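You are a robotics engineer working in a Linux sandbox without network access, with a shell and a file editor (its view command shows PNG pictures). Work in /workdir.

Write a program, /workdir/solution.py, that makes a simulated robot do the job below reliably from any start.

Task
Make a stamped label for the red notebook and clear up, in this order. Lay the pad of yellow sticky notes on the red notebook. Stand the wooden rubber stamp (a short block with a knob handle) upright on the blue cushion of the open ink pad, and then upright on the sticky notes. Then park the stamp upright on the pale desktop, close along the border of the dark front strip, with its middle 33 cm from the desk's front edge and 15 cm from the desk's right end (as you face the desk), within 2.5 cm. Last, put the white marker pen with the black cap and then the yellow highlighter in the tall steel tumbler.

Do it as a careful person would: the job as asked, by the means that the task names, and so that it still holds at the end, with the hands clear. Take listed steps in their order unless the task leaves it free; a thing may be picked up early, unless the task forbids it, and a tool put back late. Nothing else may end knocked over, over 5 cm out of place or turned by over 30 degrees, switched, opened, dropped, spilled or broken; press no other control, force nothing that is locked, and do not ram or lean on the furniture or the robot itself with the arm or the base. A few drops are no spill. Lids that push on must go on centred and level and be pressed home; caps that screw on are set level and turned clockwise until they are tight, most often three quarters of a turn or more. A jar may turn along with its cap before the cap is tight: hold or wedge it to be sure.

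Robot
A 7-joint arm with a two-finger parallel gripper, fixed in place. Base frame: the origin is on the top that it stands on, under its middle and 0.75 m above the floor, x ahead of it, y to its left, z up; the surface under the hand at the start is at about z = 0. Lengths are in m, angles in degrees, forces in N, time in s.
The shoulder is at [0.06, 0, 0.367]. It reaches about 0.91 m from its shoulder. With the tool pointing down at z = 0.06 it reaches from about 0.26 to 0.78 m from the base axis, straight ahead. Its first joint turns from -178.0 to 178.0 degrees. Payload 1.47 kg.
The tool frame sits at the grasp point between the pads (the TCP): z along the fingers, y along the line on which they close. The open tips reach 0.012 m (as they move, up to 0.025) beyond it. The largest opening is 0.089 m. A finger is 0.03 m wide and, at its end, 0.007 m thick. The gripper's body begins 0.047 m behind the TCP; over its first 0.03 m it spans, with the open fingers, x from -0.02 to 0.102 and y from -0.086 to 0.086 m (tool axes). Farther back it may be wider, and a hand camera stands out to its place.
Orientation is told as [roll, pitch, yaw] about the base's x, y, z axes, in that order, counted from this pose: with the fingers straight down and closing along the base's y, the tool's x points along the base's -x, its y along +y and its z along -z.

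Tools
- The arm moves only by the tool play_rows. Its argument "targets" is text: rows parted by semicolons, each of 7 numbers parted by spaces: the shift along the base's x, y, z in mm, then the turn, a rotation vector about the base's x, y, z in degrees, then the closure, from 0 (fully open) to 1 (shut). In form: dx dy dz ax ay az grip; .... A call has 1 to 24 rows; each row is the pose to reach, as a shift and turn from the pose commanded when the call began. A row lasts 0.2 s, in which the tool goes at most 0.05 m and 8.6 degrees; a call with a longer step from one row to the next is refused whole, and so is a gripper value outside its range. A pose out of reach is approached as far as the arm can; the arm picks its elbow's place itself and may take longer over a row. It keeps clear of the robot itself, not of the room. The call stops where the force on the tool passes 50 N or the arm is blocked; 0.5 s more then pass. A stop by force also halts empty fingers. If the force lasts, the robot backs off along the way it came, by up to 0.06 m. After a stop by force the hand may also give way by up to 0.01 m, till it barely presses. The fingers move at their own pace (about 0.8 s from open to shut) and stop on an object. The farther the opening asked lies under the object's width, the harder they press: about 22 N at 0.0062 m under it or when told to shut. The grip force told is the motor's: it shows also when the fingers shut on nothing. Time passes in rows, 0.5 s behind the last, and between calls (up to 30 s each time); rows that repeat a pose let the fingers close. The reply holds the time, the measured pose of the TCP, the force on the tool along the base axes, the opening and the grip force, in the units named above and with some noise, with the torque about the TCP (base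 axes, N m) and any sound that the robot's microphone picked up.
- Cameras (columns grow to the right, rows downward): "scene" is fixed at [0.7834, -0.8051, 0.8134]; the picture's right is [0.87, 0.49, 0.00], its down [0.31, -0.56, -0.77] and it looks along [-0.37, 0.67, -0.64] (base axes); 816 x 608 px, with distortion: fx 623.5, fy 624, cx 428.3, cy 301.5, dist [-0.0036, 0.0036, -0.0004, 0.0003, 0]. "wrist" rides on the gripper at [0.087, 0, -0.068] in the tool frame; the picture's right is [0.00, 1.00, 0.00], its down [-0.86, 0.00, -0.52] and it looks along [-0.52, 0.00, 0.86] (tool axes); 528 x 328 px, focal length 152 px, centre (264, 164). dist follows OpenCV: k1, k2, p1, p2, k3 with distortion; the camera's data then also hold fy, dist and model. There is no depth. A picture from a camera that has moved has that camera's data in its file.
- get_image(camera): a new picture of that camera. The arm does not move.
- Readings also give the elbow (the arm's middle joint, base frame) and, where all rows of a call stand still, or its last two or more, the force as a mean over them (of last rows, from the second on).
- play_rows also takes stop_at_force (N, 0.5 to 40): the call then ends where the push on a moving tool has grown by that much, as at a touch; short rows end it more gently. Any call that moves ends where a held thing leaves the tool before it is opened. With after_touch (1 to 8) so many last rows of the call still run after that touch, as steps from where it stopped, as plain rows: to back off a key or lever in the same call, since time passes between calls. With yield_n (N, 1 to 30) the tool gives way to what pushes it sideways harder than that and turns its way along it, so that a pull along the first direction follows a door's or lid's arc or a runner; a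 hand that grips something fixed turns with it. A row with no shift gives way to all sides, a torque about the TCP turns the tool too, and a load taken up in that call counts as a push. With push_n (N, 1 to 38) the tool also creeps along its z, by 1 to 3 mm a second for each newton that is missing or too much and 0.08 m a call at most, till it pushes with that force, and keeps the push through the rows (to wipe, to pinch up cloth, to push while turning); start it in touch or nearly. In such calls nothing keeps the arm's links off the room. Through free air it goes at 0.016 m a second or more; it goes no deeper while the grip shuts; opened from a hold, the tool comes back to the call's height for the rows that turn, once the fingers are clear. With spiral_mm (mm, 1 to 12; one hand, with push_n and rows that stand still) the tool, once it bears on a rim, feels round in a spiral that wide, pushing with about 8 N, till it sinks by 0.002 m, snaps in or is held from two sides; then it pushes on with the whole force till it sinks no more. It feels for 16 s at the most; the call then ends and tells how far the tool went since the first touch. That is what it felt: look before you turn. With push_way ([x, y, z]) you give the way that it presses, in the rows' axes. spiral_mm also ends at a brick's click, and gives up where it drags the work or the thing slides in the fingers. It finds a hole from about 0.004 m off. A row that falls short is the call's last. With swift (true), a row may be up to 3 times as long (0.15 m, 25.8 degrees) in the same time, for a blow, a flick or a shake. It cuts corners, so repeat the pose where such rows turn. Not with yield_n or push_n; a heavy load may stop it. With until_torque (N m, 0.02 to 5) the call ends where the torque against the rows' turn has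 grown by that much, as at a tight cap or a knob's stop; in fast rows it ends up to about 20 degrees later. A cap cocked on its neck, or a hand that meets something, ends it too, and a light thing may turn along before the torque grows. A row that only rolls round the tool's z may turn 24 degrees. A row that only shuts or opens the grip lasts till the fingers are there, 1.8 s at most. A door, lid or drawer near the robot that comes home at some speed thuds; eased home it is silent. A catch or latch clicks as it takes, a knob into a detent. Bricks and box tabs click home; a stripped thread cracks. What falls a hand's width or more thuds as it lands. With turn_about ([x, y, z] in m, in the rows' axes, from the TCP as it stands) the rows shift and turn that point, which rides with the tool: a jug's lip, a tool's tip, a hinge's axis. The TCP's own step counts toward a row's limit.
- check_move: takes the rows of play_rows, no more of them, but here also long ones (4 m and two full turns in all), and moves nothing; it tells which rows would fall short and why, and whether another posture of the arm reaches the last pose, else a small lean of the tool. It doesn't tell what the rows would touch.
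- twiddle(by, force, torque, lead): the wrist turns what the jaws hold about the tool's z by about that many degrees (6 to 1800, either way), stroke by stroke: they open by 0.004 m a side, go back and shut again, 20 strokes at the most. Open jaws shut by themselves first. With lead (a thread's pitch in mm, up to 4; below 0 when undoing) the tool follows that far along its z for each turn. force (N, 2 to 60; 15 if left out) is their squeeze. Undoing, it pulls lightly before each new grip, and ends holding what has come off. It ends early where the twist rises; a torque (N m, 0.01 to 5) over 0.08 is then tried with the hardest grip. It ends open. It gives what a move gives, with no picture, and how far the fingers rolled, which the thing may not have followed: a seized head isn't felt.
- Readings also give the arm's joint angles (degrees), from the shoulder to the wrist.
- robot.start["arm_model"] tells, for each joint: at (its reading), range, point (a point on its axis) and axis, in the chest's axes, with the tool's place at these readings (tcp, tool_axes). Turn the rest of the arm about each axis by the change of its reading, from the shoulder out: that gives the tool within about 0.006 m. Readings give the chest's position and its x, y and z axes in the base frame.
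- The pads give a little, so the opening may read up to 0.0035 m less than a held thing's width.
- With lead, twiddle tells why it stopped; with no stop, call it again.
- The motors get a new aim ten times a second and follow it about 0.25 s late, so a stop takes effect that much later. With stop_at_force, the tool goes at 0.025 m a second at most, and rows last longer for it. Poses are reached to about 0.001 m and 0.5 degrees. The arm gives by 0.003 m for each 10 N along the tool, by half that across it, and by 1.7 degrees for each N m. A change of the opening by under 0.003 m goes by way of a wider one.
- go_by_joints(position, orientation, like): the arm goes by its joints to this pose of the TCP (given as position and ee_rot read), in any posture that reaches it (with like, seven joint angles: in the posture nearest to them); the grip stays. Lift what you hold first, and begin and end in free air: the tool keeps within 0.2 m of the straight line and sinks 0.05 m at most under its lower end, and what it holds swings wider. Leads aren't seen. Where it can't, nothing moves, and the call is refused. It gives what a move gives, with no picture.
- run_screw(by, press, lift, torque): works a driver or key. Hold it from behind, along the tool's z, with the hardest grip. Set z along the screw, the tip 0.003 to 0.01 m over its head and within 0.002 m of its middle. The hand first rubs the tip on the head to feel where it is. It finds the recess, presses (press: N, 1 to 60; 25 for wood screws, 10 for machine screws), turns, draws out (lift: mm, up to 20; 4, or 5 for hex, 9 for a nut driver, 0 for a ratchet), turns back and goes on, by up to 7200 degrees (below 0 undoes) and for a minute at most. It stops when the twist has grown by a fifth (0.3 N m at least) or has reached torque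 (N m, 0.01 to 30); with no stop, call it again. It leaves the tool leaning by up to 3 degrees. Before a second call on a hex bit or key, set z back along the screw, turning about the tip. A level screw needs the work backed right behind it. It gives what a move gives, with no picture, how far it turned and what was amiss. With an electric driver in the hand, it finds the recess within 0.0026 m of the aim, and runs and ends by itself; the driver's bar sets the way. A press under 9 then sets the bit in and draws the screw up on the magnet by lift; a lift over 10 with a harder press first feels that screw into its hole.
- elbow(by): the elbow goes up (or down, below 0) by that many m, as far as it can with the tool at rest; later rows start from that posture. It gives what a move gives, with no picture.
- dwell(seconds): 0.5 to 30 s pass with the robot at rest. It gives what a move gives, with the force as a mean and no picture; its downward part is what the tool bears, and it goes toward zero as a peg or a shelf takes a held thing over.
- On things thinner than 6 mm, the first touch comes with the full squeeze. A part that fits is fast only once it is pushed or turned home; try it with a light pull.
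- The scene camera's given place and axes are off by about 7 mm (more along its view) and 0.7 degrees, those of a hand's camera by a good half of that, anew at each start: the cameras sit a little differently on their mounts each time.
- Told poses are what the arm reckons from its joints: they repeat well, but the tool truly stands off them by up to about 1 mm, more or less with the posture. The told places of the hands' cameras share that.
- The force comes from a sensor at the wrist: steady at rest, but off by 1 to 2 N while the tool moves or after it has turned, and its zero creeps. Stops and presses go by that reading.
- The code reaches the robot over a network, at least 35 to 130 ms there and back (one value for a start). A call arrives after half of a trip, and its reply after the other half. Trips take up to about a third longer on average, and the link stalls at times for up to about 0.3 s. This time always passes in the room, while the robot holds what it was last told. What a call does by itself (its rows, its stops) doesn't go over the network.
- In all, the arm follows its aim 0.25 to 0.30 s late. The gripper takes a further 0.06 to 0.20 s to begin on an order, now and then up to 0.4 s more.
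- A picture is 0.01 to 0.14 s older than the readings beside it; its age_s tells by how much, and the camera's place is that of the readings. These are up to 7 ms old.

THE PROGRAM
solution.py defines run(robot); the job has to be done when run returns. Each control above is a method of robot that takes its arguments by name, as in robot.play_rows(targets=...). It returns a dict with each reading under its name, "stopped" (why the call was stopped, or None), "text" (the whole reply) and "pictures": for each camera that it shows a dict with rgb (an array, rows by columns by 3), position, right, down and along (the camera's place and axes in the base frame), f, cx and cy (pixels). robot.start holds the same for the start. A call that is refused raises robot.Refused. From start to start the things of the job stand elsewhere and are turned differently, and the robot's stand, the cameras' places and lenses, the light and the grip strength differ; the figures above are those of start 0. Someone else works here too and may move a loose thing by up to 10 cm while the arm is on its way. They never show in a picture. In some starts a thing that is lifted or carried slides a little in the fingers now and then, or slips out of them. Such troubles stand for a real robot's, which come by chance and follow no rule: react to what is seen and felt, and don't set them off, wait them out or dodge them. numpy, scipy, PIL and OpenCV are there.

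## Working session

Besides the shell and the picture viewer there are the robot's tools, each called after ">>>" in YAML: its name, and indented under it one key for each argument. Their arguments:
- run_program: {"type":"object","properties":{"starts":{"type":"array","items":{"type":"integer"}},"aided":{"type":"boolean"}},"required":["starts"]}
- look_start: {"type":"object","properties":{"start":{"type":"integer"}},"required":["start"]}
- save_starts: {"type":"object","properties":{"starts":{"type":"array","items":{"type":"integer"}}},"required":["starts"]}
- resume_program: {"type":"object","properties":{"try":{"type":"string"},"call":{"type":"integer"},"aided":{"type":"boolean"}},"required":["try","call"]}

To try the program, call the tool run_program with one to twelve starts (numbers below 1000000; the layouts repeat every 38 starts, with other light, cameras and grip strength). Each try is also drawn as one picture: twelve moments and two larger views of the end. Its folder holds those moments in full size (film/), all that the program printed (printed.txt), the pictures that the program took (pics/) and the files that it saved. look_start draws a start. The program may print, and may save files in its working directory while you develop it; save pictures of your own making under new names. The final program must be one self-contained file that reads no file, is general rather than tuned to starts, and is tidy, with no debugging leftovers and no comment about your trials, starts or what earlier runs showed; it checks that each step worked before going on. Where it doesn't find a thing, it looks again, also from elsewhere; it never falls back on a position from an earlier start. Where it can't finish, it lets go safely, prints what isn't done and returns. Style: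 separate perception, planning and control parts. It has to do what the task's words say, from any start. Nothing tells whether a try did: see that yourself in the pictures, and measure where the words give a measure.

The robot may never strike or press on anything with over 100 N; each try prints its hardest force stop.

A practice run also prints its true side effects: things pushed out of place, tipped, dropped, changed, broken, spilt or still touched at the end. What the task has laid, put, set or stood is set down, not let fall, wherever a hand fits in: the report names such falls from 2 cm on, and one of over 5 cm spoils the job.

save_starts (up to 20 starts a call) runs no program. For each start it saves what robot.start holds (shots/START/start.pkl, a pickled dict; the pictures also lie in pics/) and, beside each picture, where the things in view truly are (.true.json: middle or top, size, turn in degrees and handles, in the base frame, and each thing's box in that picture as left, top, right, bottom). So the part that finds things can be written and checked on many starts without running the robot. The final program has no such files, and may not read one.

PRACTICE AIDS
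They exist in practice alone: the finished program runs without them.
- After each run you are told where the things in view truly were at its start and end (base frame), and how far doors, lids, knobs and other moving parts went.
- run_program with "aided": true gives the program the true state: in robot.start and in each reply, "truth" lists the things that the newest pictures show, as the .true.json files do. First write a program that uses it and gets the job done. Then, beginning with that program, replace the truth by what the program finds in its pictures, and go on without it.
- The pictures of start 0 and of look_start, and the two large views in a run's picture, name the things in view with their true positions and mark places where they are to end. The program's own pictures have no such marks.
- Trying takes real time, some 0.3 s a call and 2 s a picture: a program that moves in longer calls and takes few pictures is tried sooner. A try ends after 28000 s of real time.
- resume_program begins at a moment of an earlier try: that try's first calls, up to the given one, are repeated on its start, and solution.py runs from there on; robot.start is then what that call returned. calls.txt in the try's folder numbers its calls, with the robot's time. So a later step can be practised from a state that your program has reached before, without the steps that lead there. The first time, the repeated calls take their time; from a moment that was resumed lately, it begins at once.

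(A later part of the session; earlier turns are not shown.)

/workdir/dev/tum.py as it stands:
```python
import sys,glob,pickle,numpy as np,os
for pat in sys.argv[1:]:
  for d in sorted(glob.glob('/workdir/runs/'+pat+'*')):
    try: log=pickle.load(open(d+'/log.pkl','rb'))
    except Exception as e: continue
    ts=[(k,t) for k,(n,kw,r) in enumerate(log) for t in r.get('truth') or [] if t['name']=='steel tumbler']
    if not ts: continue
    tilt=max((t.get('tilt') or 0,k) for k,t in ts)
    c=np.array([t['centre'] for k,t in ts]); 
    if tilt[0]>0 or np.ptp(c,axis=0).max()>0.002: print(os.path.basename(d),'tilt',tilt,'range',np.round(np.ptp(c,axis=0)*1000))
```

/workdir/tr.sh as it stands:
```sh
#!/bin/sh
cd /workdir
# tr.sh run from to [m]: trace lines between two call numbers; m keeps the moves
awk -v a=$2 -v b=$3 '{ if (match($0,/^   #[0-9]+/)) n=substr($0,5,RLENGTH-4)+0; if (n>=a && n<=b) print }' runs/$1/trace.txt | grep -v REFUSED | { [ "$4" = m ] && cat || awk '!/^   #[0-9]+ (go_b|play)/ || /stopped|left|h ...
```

>>> run_program:
  starts: [126,127,128,129,130,131,132,133,134,135,136,137]
  aided: true

```text
start 126: the program ran to its end; ended at 263 s after 162 calls; force stops 0; side effects: none; picture: runs/028_start126/film.png
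truly, at the start (base frame, m): sticky notes middle [0.602, -0.358, 0.005], turned 177.0 degrees; notebook middle [0.458, -0.158, 0.007], turned -178.0 degrees; rubber stamp middle [0.7, -0.126, 0.039], turned 0.0 degrees; ink pad top [0.64, 0.076, 0.014], turned 169.0 degrees; marker pen middle [0.262, 0.003, 0.009], turned -8.0 degrees; steel tumbler middle [0.321, 0.138, 0.08], turned 140.0 degrees; highlighter middle [0.091, -0.21, 0.009], turned -152.0 degrees
truly, at the end (base frame, m): sticky notes middle [0.456, -0.16, 0.018], turned -178.0 degrees; notebook middle [0.458, -0.158, 0.007], turned -178.0 degrees; rubber stamp middle [0.752, -0.06, 0.039], turned 0.0 degrees; ink pad top [0.641, 0.076, 0.014], turned 169.0 degrees; steel tumbler middle [0.321, 0.138, 0.08], turned 140.0 degrees
truly, parts that move: black disc case lid turns from 0 (shut) to 170 (open) degrees: -0 at the start, -0 to -0 on the way, -0 at the end; right charger spring contact slides from 0 (shut) to 4 (open) mm: -0 at the start, -0 to -0 on the way, -0 at the end; white disc case lid turns from 0 (shut) to 170 (open) degrees: -0 at the start, -0 to -0 on the way, -0 at the end; disc write button slides from 0 (shut) to 2 (open) mm: -0 at the start, -0 to -0 on the way, -0 at the end; left charger spring contact slides from 0 (shut) to 4 (open) mm: -0 at the start, -0 to -0 on the way, -0 at the end; disc writer lid turns from 0 (shut) to 100 (open) degrees: -0 at the start, -0 to -0 on the way, -0 at the end

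start 127: the program ran to its end; ended at 300 s after 176 calls; force stops 0; side effects: none; picture: runs/028_start127/film.png
truly, at the start (base frame, m): sticky notes middle [0.856, -0.221, 0.005], turned -175.0 degrees; notebook middle [0.501, -0.139, 0.007], turned -52.0 degrees; rubber stamp middle [0.689, -0.168, 0.039], turned 0.0 degrees; ink pad top [0.814, 0.04, 0.014], turned 46.0 degrees; marker pen middle [0.25, 0.114, 0.009], turned 165.0 degrees; steel tumbler middle [0.546, 0.077, 0.08], turned -42.0 degrees; highlighter middle [0.227, -0.057, 0.009], turned -58.0 degrees
truly, at the end (base frame, m): sticky notes middle [0.506, -0.143, 0.018], turned -51.0 degrees; notebook middle [0.501, -0.139, 0.007], turned -52.0 degrees; rubber stamp middle [0.801, -0.06, 0.039], turned 180.0 degrees; ink pad top [0.813, 0.039, 0.014], turned 46.0 degrees; desk right wing top [0.1, 0.02, 0.0], turned 0.0 degrees; marker pen middle [0.554, 0.073, 0.072], turned 168.0 degrees; steel tumbler middle [0.546, 0.077, 0.08], turned -42.0 degrees; highlighter middle [0.531, 0.092, 0.065], turned 77.0 degrees
truly, parts that move: right charger spring contact slides from 0 (shut) to 4 (open) mm: -0 at the start, -0 to -0 on the way, -0 at the end; disc write button slides from 0 (shut) to 2 (open) mm: -0 at the start, -0 to -0 on the way, -0 at the end; black disc case lid turns from 0 (shut) to 170 (open) degrees: -0 at the start, -0 to -0 on the way, -0 at the end; left charger spring contact slides from 0 (shut) to 4 (open) mm: -0 at the start, -0 to -0 on the way, -0 at the end; white disc case lid turns from 0 (shut) to 170 (open) degrees: -0 at the start, -0 to -0 on the way, -0 at the end; disc writer lid turns from 0 (shut) to 100 (open)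 degrees: -0 at the start, -0 to -0 on the way, -0 at the end
Trouble: the sticky notes slipped out of the fingers.
Trouble: the highlighter slipped out of the fingers.

start 128: the program ran to its end; ended at 244 s after 148 calls; force stops 0; side effects: none; picture: runs/028_start128/film.png
truly, at the start (base frame, m): sticky notes middle [0.772, -0.213, 0.005], turned 65.0 degrees; notebook middle [0.486, -0.261, 0.007], turned 133.0 degrees; rubber stamp middle [0.843, -0.119, 0.039], turned 0.0 degrees; ink pad top [0.621, -0.045, 0.014], turned -85.0 degrees; desk right wing top [0.1, 0.02, 0.0], turned 0.0 degrees; marker pen middle [0.222, 0.099, 0.009], turned -4.0 degrees; steel tumbler middle [0.637, 0.127, 0.08], turned -35.0 degrees; highlighter middle [0.25, -0.361, 0.009], turned 175.0 degrees
truly, at the end (base frame, m): sticky notes middle [0.484, -0.258, 0.018], turned -47.0 degrees; notebook middle [0.486, -0.261, 0.007], turned 133.0 degrees; rubber stamp middle [0.801, -0.059, 0.039], turned 0.0 degrees; ink pad top [0.621, -0.045, 0.014], turned -85.0 degrees; desk right wing top [0.1, 0.02, 0.0], turned 0.0 degrees; marker pen middle [0.651, 0.129, 0.072], turned 24.0 degrees; steel tumbler middle [0.637, 0.127, 0.08], turned -35.0 degrees; highlighter middle [0.625, 0.138, 0.065], turned 71.0 degrees
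truly, parts that move: disc write button slides from 0 (shut) to 2 (open) mm: -0 at the start, -0 to -0 on the way, -0 at the end; right charger spring contact slides from 0 (shut) to 4 (open) mm: -0 at the start, -0 to -0 on the way, -0 at the end; black disc case lid turns from 0 (shut) to 170 (open) degrees: -0 at the start, -0 to -0 on the way, -0 at the end; white disc case lid turns from 0 (shut) to 170 (open) degrees: -0 at the start, -0 to -0 on the way, -0 at the end; disc writer lid turns from 0 (shut) to 100 (open) degrees: -0 at the start, -0 to -0 on the way, -0 at the end; left charger spring contact slides from 0 (shut) to 4 (open) mm: -0 at the start, -0 to -0 on the way, -0 at the end

start 129: the program ran to its end; ended at 260 s after 149 calls; force stops 0; side effects: none; picture: runs/028_start129/film.png
truly, at the start (base frame, m): sticky notes middle [0.889, -0.098, 0.005], turned -21.0 degrees; notebook middle [0.571, -0.195, 0.007], turned -171.0 degrees; rubber stamp middle [0.836, -0.26, 0.039], turned 0.0 degrees; ink pad top [0.8, 0.035, 0.014], turned 89.0 degrees; desk right wing top [0.1, 0.02, 0.0], turned 0.0 degrees; marker pen middle [0.396, 0.113, 0.009], turned -177.0 degrees; steel tumbler middle [0.505, -0.013, 0.08], turned 115.0 degrees; highlighter middle [0.247, -0.228, 0.009], turned -79.0 degrees; disc write button middle [0.244, 0.2, 0.032], slid to -0.0 (shut 0.0, open 0.002); rechargeable cell middle [0.467, 0.199, 0.007], turned -6.0 degrees; rechargeable cell middle [0.488, 0.184, 0.007], turned 5.0 degrees; rechargeable cell middle [0.523, 0.21, 0.007], turned -9.0 degrees; battery charger middle [0.4, 0.289, 0.012], turned 0.0 degrees; left charger spring contact middle [0.382, 0.306, 0.02], slid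 to -0.0 (shut 0.0, open 0.004); right charger spring contact middle [0.418, 0.306, 0.02], slid to -0.0 (shut 0.0, open 0.004); disc writer lid middle [0.19, 0.293, 0.048], turned to -0.0 degrees (shut 0.0, open 100.0)
truly, at the end (base frame, m): sticky notes middle [0.568, -0.194, 0.018], turned -151.0 degrees; notebook middle [0.571, -0.195, 0.007], turned -171.0 degrees; rubber stamp middle [0.802, -0.062, 0.039], turned 179.0 degrees; ink pad top [0.8, 0.035, 0.014], turned 90.0 degrees; desk right wing top [0.1, 0.02, 0.0], turned 0.0 degrees; marker pen middle [0.516, -0.021, 0.072], turned 144.0 degrees; steel tumbler middle [0.505, -0.013, 0.08], turned 115.0 degrees
truly, parts that move: disc write button slides from 0 (shut) to 2 (open) mm: -0 at the start, -0 to -0 on the way, -0 at the end; left charger spring contact slides from 0 (shut) to 4 (open) mm: -0 at the start, -0 to -0 on the way, -0 at the end; right charger spring contact slides from 0 (shut) to 4 (open) mm: -0 at the start, -0 to -0 on the way, -0 at the end; disc writer lid turns from 0 (shut) to 100 (open) degrees: -0 at the start, -0 to -0 on the way, -0 at the end; black disc case lid turns from 0 (shut) to 170 (open) degrees: -0 at the start, -0 to -0 on the way, -0 at the end; white disc case lid turns from 0 (shut) to 170 (open) degrees: -0 at the start, -0 to -0 on the way, -0 at the end

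start 130: the program ran to its end; ended at 451 s after 278 calls; force stops 0; side effects: none; picture: runs/028_start130/film.png
truly, at the start (base frame, m): sticky notes middle [0.822, -0.29, 0.005], turned -37.0 degrees; notebook middle [0.484, -0.155, 0.007], turned 74.0 degrees; rubber stamp middle [0.842, -0.096, 0.039], turned 0.0 degrees; ink pad top [0.836, 0.08, 0.014], turned 107.0 degrees; desk right wing top [0.1, 0.02, 0.0], turned 0.0 degrees; marker pen middle [0.391, 0.048, 0.009], turned -81.0 degrees; steel tumbler middle [0.593, 0.073, 0.08], turned -48.0 degrees; highlighter middle [0.215, 0.074, 0.009], turned -119.0 degrees
truly, at the end (base frame, m): sticky notes middle [0.49, -0.153, 0.018], turned -105.0 degrees; notebook middle [0.487, -0.156, 0.007], turned 74.0 degrees; rubber stamp middle [0.801, -0.056, 0.039], turned 0.0 degrees; ink pad top [0.835, 0.08, 0.014], turned 107.0 degrees; desk right wing top [0.1, 0.02, 0.0], turned 0.0 degrees; marker pen middle [0.581, 0.067, 0.072], turned -144.0 degrees; steel tumbler middle [0.593, 0.073, 0.08], turned -47.0 degrees; highlighter middle [0.582, 0.09, 0.065], turned -50.0 degrees
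truly, parts that move: disc write button slides from 0 (shut) to 2 (open) mm: -0 at the start, -0 to -0 on the way, -0 at the end; black disc case lid turns from 0 (shut) to 170 (open) degrees: -0 at the start, -0 to -0 on the way, -0 at the end; right charger spring contact slides from 0 (shut) to 4 (open) mm: -0 at the start, -0 to -0 on the way, -0 at the end; white disc case lid turns from 0 (shut) to 170 (open) degrees: -0 at the start, -0 to -0 on the way, -0 at the end; disc writer lid turns from 0 (shut) to 100 (open) degrees: -0 at the start, -0 to -0 on the way, -0 at the end
Trouble: the rubber stamp slipped out of the fingers.
Trouble: can't find a way to put down the rubber stamp.
Trouble: the rubber stamp slipped out of the fingers.
Trouble: the rubber stamp slipped out of the fingers.
Trouble: can't see the rubber stamp in the fingers.

start 131: the program ran to its end; ended at 271 s after 166 calls; force stops 0; side effects: none; picture: runs/028_start131/film.png
truly, at the start (base frame, m): sticky notes middle [0.865, -0.235, 0.005], turned 97.0 degrees; notebook middle [0.458, -0.24, 0.007], turned 169.0 degrees; rubber stamp middle [0.798, -0.009, 0.039], turned 0.0 degrees; ink pad top [0.64, 0.002, 0.014], turned -29.0 degrees; desk right wing top [0.1, 0.02, 0.0], turned 0.0 degrees; marker pen middle [0.339, -0.006, 0.009], turned 46.0 degrees; steel tumbler middle [0.457, 0.064, 0.08], turned -25.0 degrees; highlighter middle [0.169, -0.156, 0.009], turned 150.0 degrees
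truly, at the end (base frame, m): sticky notes middle [0.456, -0.238, 0.018], turned 169.0 degrees; notebook middle [0.458, -0.24, 0.007], turned 169.0 degrees; rubber stamp middle [0.803, -0.06, 0.039], turned 0.0 degrees; ink pad top [0.64, 0.002, 0.014], turned -29.0 degrees; desk right wing top [0.1, 0.02, 0.0], turned 0.0 degrees; steel tumbler middle [0.457, 0.064, 0.08], turned -25.0 degrees; highlighter middle [0.445, 0.076, 0.065], turned 106.0 degrees
truly, parts that move: disc write button slides from 0 (shut) to 2 (open) mm: -0 at the start, -0 to -0 on the way, -0 at the end; right charger spring contact slides from 0 (shut) to 4 (open) mm: -0 at the start, -0 to -0 on the way, -0 at the end; white disc case lid turns from 0 (shut) to 170 (open) degrees: -0 at the start, -0 to -0 on the way, -0 at the end; black disc case lid turns from 0 (shut) to 170 (open) degrees: -0 at the start, -0 to -0 on the way, -0 at the end; left charger spring contact slides from 0 (shut) to 4 (open) mm: -0 at the start, -0 to -0 on the way, -0 at the end; disc writer lid turns from 0 (shut) to 100 (open) degrees: -0 at the start, -0 to -0 on the way, -0 at the end

start 132: the program ran to its end; ended at 321 s after 189 calls; force stops 0; side effects: none; picture: runs/028_start132/film.png
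truly, at the start (base frame, m): sticky notes middle [0.855, -0.275, 0.005], turned -66.0 degrees; notebook middle [0.342, -0.339, 0.007], turned -86.0 degrees; rubber stamp middle [0.516, -0.172, 0.039], turned 0.0 degrees; ink pad top [0.61, 0.061, 0.014], turned -37.0 degrees; marker pen middle [0.238, -0.036, 0.009], turned 65.0 degrees; steel tumbler middle [0.34, 0.117, 0.08], turned 86.0 degrees; highlighter middle [0.409, -0.159, 0.009], turned -49.0 degrees
truly, at the end (base frame, m): sticky notes middle [0.343, -0.342, 0.018], turned 173.0 degrees; notebook middle [0.342, -0.339, 0.007], turned -86.0 degrees; rubber stamp middle [0.75, -0.058, 0.039], turned -180.0 degrees; ink pad top [0.61, 0.061, 0.014], turned -37.0 degrees; marker pen middle [0.34, 0.115, 0.072], turned 87.0 degrees; steel tumbler middle [0.34, 0.117, 0.08], turned 86.0 degrees; highlighter middle [0.323, 0.125, 0.065], turned 126.0 degrees
truly, parts that move: black disc case lid turns from 0 (shut) to 170 (open) degrees: -0 at the start, -0 to -0 on the way, -0 at the end; right charger spring contact slides from 0 (shut) to 4 (open) mm: -0 at the start, -0 to -0 on the way, -0 at the end; white disc case lid turns from 0 (shut) to 170 (open) degrees: -0 at the start, -0 to -0 on the way, -0 at the end; left charger spring contact slides from 0 (shut) to 4 (open) mm: -0 at the start, -0 to -0 on the way, -0 at the end; disc write button slides from 0 (shut) to 2 (open) mm: -0 at the start, -0 to -0 on the way, -0 at the end; disc writer lid turns from 0 (shut) to 100 (open) degrees: -0 at the start, -0 to -0 on the way, -0 at the end
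Trouble: the rubber stamp slipped out of the fingers.

start 133: the program ran to its end; ended at 362 s after 200 calls; force stops 0; side effects: none; picture: runs/028_start133/film.png
truly, at the start (base frame, m): sticky notes middle [0.791, -0.31, 0.005], turned 10.0 degrees; notebook middle [0.58, -0.285, 0.007], turned -57.0 degrees; rubber stamp middle [0.67, 0.06, 0.039], turned 0.0 degrees; ink pad top [0.81, 0.102, 0.014], turned -95.0 degrees; desk right wing top [0.2, 0.02, 0.0], turned 0.0 degrees; marker pen middle [0.424, 0.113, 0.009], turned -116.0 degrees; steel tumbler middle [0.361, -0.056, 0.08], turned -174.0 degrees; highlighter middle [0.224, -0.008, 0.009], turned 23.0 degrees
truly, at the end (base frame, m): sticky notes middle [0.584, -0.288, 0.018], turned 42.0 degrees; notebook middle [0.58, -0.285, 0.007], turned -57.0 degrees; rubber stamp middle [0.9, -0.06, 0.039], turned 0.0 degrees; ink pad top [0.81, 0.102, 0.014], turned -95.0 degrees; desk right wing top [0.2, 0.02, 0.0], turned 0.0 degrees; marker pen middle [0.35, -0.061, 0.071], turned -146.0 degrees; steel tumbler middle [0.361, -0.056, 0.08], turned -174.0 degrees; highlighter middle [0.352, -0.038, 0.065], turned -124.0 degrees
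truly, parts that move: disc write button slides from 0 (shut) to 2 (open) mm: -0 at the start, -0 to -0 on the way, -0 at the end; left charger spring contact slides from 0 (shut) to 4 (open) mm: -0 at the start, -0 to -0 on the way, -0 at the end; right charger spring contact slides from 0 (shut) to 4 (open) mm: -0 at the start, -0 to -0 on the way, -0 at the end; disc writer lid turns from 0 (shut) to 100 (open) degrees: -0 at the start, -0 to -0 on the way, -0 at the end; black disc case lid turns from 0 (shut) to 170 (open) degrees: -0 at the start, -0 to -0 on the way, -0 at the end; white disc case lid turns from 0 (shut) to 170 (open) degrees: -0 at the start, -0 to -0 on the way, -0 at the end
Trouble: the rubber stamp slipped out of the fingers.
Trouble: the marker pen slipped out of the fingers.
Trouble: the highlighter slipped out of the fingers.

start 134: the program ran to its end; ended at 251 s after 145 calls; force stops 0; side effects: none; picture: runs/028_start134/film.png
truly, at the start (base frame, m): sticky notes middle [0.816, -0.144, 0.005], turned -108.0 degrees; notebook middle [0.433, -0.191, 0.007], turned -177.0 degrees; rubber stamp middle [0.669, -0.051, 0.039], turned 0.0 degrees; ink pad top [0.662, 0.048, 0.014], turned 19.0 degrees; desk right wing top [0.1, 0.02, 0.0], turned 0.0 degrees; marker pen middle [0.383, 0.123, 0.009], turned 119.0 degrees; steel tumbler middle [0.503, 0.05, 0.08], turned -119.0 degrees; highlighter middle [0.281, -0.285, 0.009], turned -73.0 degrees; disc write button middle [0.244, 0.2, 0.032], slid to -0.0 (shut 0.0, open 0.002); disc writer lid middle [0.19, 0.293, 0.048], turned to -0.0 degrees (shut 0.0, open 100.0); left charger spring contact middle [0.382, 0.306, 0.02], slid to -0.0 (shut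 0.0, open 0.004); right charger spring contact middle [0.418, 0.306, 0.02], slid to -0.0 (shut 0.0, open 0.004)
truly, at the end (base frame, m): sticky notes middle [0.43, -0.192, 0.018], turned -7.0 degrees; notebook middle [0.433, -0.191, 0.007], turned -177.0 degrees; rubber stamp middle [0.802, -0.058, 0.039], turned 0.0 degrees; ink pad top [0.662, 0.048, 0.014], turned 19.0 degrees; desk right wing top [0.1, 0.02, 0.0], turned 0.0 degrees; marker pen middle [0.506, 0.047, 0.072], turned -68.0 degrees; steel tumbler middle [0.503, 0.05, 0.08], turned -119.0 degrees
truly, parts that move: disc write button slides from 0 (shut) to 2 (open) mm: -0 at the start, -0 to -0 on the way, -0 at the end; disc writer lid turns from 0 (shut) to 100 (open) degrees: -0 at the start, -0 to -0 on the way, -0 at the end; left charger spring contact slides from 0 (shut) to 4 (open) mm: -0 at the start, -0 to -0 on the way, -0 at the end; right charger spring contact slides from 0 (shut) to 4 (open) mm: -0 at the start, -0 to -0 on the way, -0 at the end; white disc case lid turns from 0 (shut) to 170 (open) degrees: -0 at the start, -0 to -0 on the way, -0 at the end; black disc case lid turns from 0 (shut) to 170 (open) degrees: -0 at the start, -0 to -0 on the way, -0 at the end

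start 135: the program ran to its end; ended at 274 s after 155 calls; force stops 0; side effects: none; picture: runs/028_start135/film.png
truly, at the start (base frame, m): sticky notes middle [0.827, -0.091, 0.005], turned 174.0 degrees; notebook middle [0.424, -0.242, 0.007], turned 168.0 degrees; rubber stamp middle [0.643, -0.184, 0.039], turned 0.0 degrees; ink pad top [0.63, 0.088, 0.014], turned -71.0 degrees; marker pen middle [0.253, 0.068, 0.009], turned 113.0 degrees; steel tumbler middle [0.471, 0.026, 0.08], turned -100.0 degrees; highlighter middle [0.23, -0.179, 0.009], turned 4.0 degrees
truly, at the end (base frame, m): sticky notes middle [0.421, -0.239, 0.018], turned -102.0 degrees; notebook middle [0.424, -0.242, 0.007], turned 168.0 degrees; rubber stamp middle [0.749, -0.06, 0.039], turned -180.0 degrees; ink pad top [0.63, 0.088, 0.014], turned -71.0 degrees; marker pen middle [0.461, 0.035, 0.071], turned -37.0 degrees; steel tumbler middle [0.471, 0.026, 0.08], turned -100.0 degrees; highlighter middle [0.464, 0.009, 0.065], turned -89.0 degrees
truly, parts that move: black disc case lid turns from 0 (shut) to 170 (open) degrees: -0 at the start, -0 to -0 on the way, -0 at the end; right charger spring contact slides from 0 (shut) to 4 (open) mm: -0 at the start, -0 to -0 on the way, -0 at the end; white disc case lid turns from 0 (shut) to 170 (open) degrees: -0 at the start, -0 to -0 on the way, -0 at the end; disc write button slides from 0 (shut) to 2 (open) mm: -0 at the start, -0 to -0 on the way, -0 at the end; left charger spring contact slides from 0 (shut) to 4 (open) mm: -0 at the start, -0 to -0 on the way, -0 at the end; disc writer lid turns from 0 (shut) to 100 (open) degrees: -0 at the start, -0 to -0 on the way, -0 at the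 end

start 136: the program ran to its end; ended at 265 s after 152 calls; force stops 0; side effects: none; picture: runs/028_start136/film.png
truly, at the start (base frame, m): sticky notes middle [0.309, -0.752, 0.005], turned 24.0 degrees; notebook middle [0.156, -0.392, 0.007], turned -13.0 degrees; rubber stamp middle [0.359, -0.288, 0.039], turned -45.0 degrees; ink pad top [0.476, -0.413, 0.014], turned -109.0 degrees; marker pen middle [0.124, -0.081, 0.009], turned 48.0 degrees; steel tumbler middle [0.24, -0.17, 0.08], turned -42.0 degrees; highlighter middle [-0.168, -0.331, 0.009], turned -83.0 degrees
truly, at the end (base frame, m): sticky notes middle [0.158, -0.394, 0.018], turned 58.0 degrees; notebook middle [0.156, -0.392, 0.007], turned -13.0 degrees; rubber stamp middle [0.455, -0.536, 0.039], turned -46.0 degrees; ink pad top [0.476, -0.412, 0.014], turned -109.0 degrees; marker pen middle [0.244, -0.178, 0.072], turned 94.0 degrees; steel tumbler middle [0.24, -0.17, 0.08], turned -42.0 degrees; highlighter middle [0.242, -0.154, 0.065], turned 95.0 degrees
truly, parts that move: black disc case lid turns from 0 (shut) to 170 (open) degrees: -0 at the start, -0 to -0 on the way, -0 at the end; right charger spring contact slides from 0 (shut) to 4 (open) mm: -0 at the start, -0 to -0 on the way, -0 at the end; white disc case lid turns from 0 (shut) to 170 (open) degrees: -0 at the start, -0 to -0 on the way, -0 at the end; disc write button slides from 0 (shut) to 2 (open) mm: -0 at the start, -0 to -0 on the way, -0 at the end; disc writer lid turns from 0 (shut) to 100 (open) degrees: -0 at the start, -0 to -0 on the way, -0 at the end; left charger spring contact slides from 0 (shut) to 4 (open) mm: -0 at the start, -0 to -0 on the way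, -0 at the end

start 137: the program ran to its end; ended at 275 s after 150 calls; force stops 0; side effects: none; picture: runs/028_start137/film.png
truly, at the start (base frame, m): sticky notes middle [0.776, -0.353, 0.005], turned 158.0 degrees; notebook middle [0.335, -0.194, 0.007], turned -86.0 degrees; rubber stamp middle [0.622, -0.347, 0.039], turned 0.0 degrees; ink pad top [0.736, 0.109, 0.014], turned -121.0 degrees; marker pen middle [0.532, -0.008, 0.009], turned -103.0 degrees; steel tumbler middle [0.309, 0.12, 0.08], turned 93.0 degrees; highlighter middle [0.239, -0.01, 0.009], turned 126.0 degrees; disc write button middle [0.244, 0.2, 0.032], slid to -0.0 (shut 0.0, open 0.002); rechargeable cell middle [0.488, 0.184, 0.007], turned 5.0 degrees; rechargeable cell middle [0.467, 0.199, 0.007], turned -6.0 degrees
truly, at the end (base frame, m): sticky notes middle [0.336, -0.2, 0.018], turned -166.0 degrees; notebook middle [0.335, -0.194, 0.007], turned -86.0 degrees; rubber stamp middle [0.801, -0.061, 0.039], turned -180.0 degrees; ink pad top [0.736, 0.109, 0.014], turned -121.0 degrees; desk right wing top [0.1, 0.02, 0.0], turned 0.0 degrees; steel tumbler middle [0.309, 0.12, 0.08], turned 93.0 degrees
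truly, parts that move: disc write button slides from 0 (shut) to 2 (open) mm: -0 at the start, -0 to -0 on the way, -0 at the end; right charger spring contact slides from 0 (shut) to 4 (open) mm: -0 at the start, -0 to -0 on the way, -0 at the end; black disc case lid turns from 0 (shut) to 170 (open) degrees: -0 at the start, -0 to -0 on the way, -0 at the end; white disc case lid turns from 0 (shut) to 170 (open) degrees: -0 at the start, -0 to -0 on the way, -0 at the end; disc writer lid turns from 0 (shut) to 100 (open) degrees: -0 at the start, -0 to -0 on the way, -0 at the end; left charger spring contact slides from 0 (shut) to 4 (open) mm: -0 at the start, -0 to -0 on the way, -0 at the end
```

```bash
cd /workdir; export OMP_NUM_THREADS=1 OPENBLAS_NUM_THREADS=1 && python3 dev/chk.py 028 | cut -c1-420; python3 dev/tum.py 028
```

```text
028_start126 | g L | u1 g u1 L | g L | g L | g L 0.230 | g u1 L 0.175 cpu 77 wall 691
028_start127 | g slip g L | g L | g L | g L | g L 0.208 | g slip 0.006 g u1 L 0.170 cpu 82 wall 748
028_start128 | g L | g E#42:rub[1,-1,10] L | g L | g L | g u1 L 0.401 | g u1 L snd 0.134 cpu 75 wall 666
028_start129 | g L | g L | g L | g L | g u1 L 0.239 | g u1 L 0.123 cpu 74 wall 696
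028_start130 | g L | g slip g [can't find a way to put down the rubber s] BACK L E#75:rub[16,-15,0] E#79:rub[13,-12,0] E#83:rub[6,-6,0] g E#89:rub[5,-6,-1] slip g slip E#110:rub[8,1,1] E#112:rub[9,0,-1] E#114:rub[7,0,-2] E#117:rub[5,-1,-7] g TOUCH#119 u1 g u3 [can't see the rubber stamp in the fingers] u1 BACK E#144:rub[13,-3,8] E#150:rub[0,2,7] E#153:rub[3,2,6] L g u1 L | g L | g L | g u1 L 0.075 | g u1 L 0.121 cpu 
028_start131 | g L | g L | g L | g L | g u1 L 0.272 | g u1 L 0.132 cpu 79 wall 682
028_start132 | PULL g L | g L | g slip g L | g L | g u1 L 0.221 | g u1 L snd 0.103 cpu 84 wall 812
028_start133 | g L | g L | g slip g L | g L | g slip 0.000 g u1 L 0.205 | g slip 0.000 g u1 L 0.102 cpu 95 wall 837
028_start134 | g L | g L | g L | g L | g u1 L 0.256 | g u1 L snd 0.173 cpu 79 wall 663
028_start135 | g L | g L | g L | g L | g u1 L 0.090 | g TOUCH#136 u1 L 0.171 cpu 79 wall 733
028_start136 | g L | g L | g L | g L | g u1 L 0.223 | g u1 L 0.107 cpu 76 wall 709
028_start137 | g E#26:not[0,-6,-2] L | g L | g L | g L | g u1 L 0.153 | g u1 L 0.105 cpu 75 wall 679
```

```bash
cd /workdir && ./tr.sh 028_start130 30 172 | cut -c1-170
```

```text
#31 look w 0.2s sticky e[0,0,0] y-15/-105 t0/0
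STEP rubber stamp ink pad 273
find rubber stamp
#34 look w 0.2s rubber e[0,0,0] y2/0 t1/0
approach rubber stamp
#37 look w 0.4s rubber e[0,0,0] y1/0 t1/0
grasp rubber stamp
#40 look w 0.3s rubber e[0,0,0] y1/0 t1/0
#43 look w 0.3s rubber e[1,-1,0] y1/0 t1/0
bring 
#44 go_b t89.3 p[802,-58,128] F[0.1,0.1,-0.2] g0.0/13 q[2,62,-10,60,5,46,-5] dq1 the held thing left the tool; the commanded pose is now the  
Trouble: the rubber stamp slipped out of the fingers.
withdraw 
find rubber stamp
adopt rubber stamp e[0,0,0] y-156/-154 t108/108
#47 look w 1.9s rubber e[0,0,0] y-156/-154 t108/108
#49 look ws 2.5s rubber e[-1,0,0] y-155/-154 t108/108
#51 look w 1.4s rubber e[-1,-1,0] y-154/-154 t108/108
approach rubber stamp
#54 look w 2.0s rubber e[-1,-1,0] y-155/-154 t108/108
grasp rubber stamp
#57 look w 1.7s rubber e[-1,-1,0] y-155/-154 t108/108
#60 look w 0.4s rubber e[-1,-1,4] y-155/-155 t107/108
bring 
Trouble: can't find a way to put down the rubber stamp.
withdraw 
put_back 
bring 
bring 
#64 look ws 0.9s rubber e[1,-2,5] y-45/-45 t108/109
#67 play t132.4 p[355,-295,70] F[0.1,0.1,0.8] g30.0/24 q[-18,61,-36,85,25,94,161] stopped in row 11
let_go 
find rubber stamp
#71 look w 0.4s rubber e[2,-1,0] y-43/-45 t108/108
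approach rubber stamp
adopt rubber stamp e[16,-15,0] y-43/-45 t108/108
#75 look w 0.8s rubber e[16,-15,0] y-43/-45 t108/108
approach rubber stamp
adopt rubber stamp e[13,-12,0] y-48/-45 t108/108
#79 look w 1.0s rubber e[13,-12,0] y-48/-45 t108/108
approach rubber stamp
#83 look w 0.8s rubber e[6,-6,0] y-44/-45 t108/108
grasp rubber stamp
#86 look w 1.3s rubber e[5,-5,-1] y-45/-45 t108/108
#89 look w 0.4s rubber e[5,-6,-1] y-44/-45 t107/108
bring 
Trouble: the rubber stamp slipped out of the fingers.
withdraw 
find rubber stamp
adopt rubber stamp e[0,2,0] y-110/72 t90/90
#93 look w 1.6s rubber e[0,2,0] y-110/72 t90/90
#95 look ws 2.3s rubber e[0,1,0] y-109/72 t90/90
#97 look w 1.6s rubber e[-1,1,0] y-109/72 t90/90
approach rubber stamp
#100 look w 1.2s rubber e[-1,1,0] y-108/72 t90/90
grasp rubber stamp
#103 look w 1.1s rubber e[-1,0,0] y-109/72 t90/90
#106 look w 0.4s rubber e[-1,1,-4] y-109/73 t84/90
bring 
#107 go_b t204.5 p[754,-26,177] F[0.2,0.0,0.0] g0.0/18 q[-29,52,23,79,37,48,-65] dq1 the held thing left the tool; the commanded pose is now the  
Trouble: the rubber stamp slipped out of the fingers.
withdraw 
find rubber stamp
adopt rubber stamp e[8,1,1] y83/84 t90/77
#110 look w 1.1s rubber e[8,1,1] y83/84 t90/77
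#112 look ws 1.3s rubber e[9,0,-1] y85/84 t91/77
#114 look w 0.7s rubber e[7,0,-2] y85/84 t89/77
approach rubber stamp
#117 look w 0.8s rubber e[5,-1,-7] y85/84 t87/77
grasp rubber stamp
#119 play t221.8 p[571,-146,39] F[0.2,-0.2,0.1] g52.1/0 q[-24,51,0,134,-17,-49,-2] stopped in row 4
find rubber stamp
#122 look w 0.8s rubber e[4,-1,-5] y85/84 t87/77
approach rubber stamp
#124 look w 0.7s rubber UNSEEN e[4,-1,-5] y85/84 t87/77
find rubber stamp
#126 look w 0.8s rubber e[2,0,-5] y84/84 t87/77
grasp rubber stamp
#131 look w 0.8s rubber UNSEEN e[2,0,-4] y84/84 t87/78
#134 look w 0.2s rubber UNSEEN e[8,1,22] y84/75 t87/37
bring 
#138 look ws 0.7s rubber UNSEEN e[-23,-13,-12] y-73/-67 t2/62 | ink pa e[1,0,1] y107/107 t1/None
Trouble: can't see the rubber stamp in the fingers.
withdraw 
#140 look ws 0.4s rubber UNSEEN e[-23,-13,-12] y-73/-67 t2/62
put_back 
bring 
adopt rubber stamp e[13,-3,8] y62/64 t83/60
#144 look ws 0.6s rubber e[13,-3,8] y62/64 t83/60
adopt rubber stamp e[0,2,7] y78/70 t22/24
#150 look ws 0.8s rubber e[0,2,7] y78/70 t22/24
#153 look ws 0.5s rubber e[3,2,6] y79/74 t1/5
#156 play t273.3 p[352,-298,94] F[0.2,-0.2,0.5] g29.3/25 q[-72,31,0,141,-82,-30,20] stopped in row 5
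let_go 
find rubber stamp
#160 look w 0.2s rubber e[1,3,0] y76/75 t0/0
approach rubber stamp
#162 look w 0.5s rubber e[0,1,0] y75/75 t0/0
grasp rubber stamp
#165 look w 0.9s rubber UNSEEN e[0,1,0] y75/75 t0/0
#168 look w 0.4s rubber e[-1,0,0] y75/75 t2/1
bring 
#171 look ws 1.1s rubber e[0,0,-1] y107/107 t1/4 | ink pa e[1,0,1] y107/107 t1/None
```

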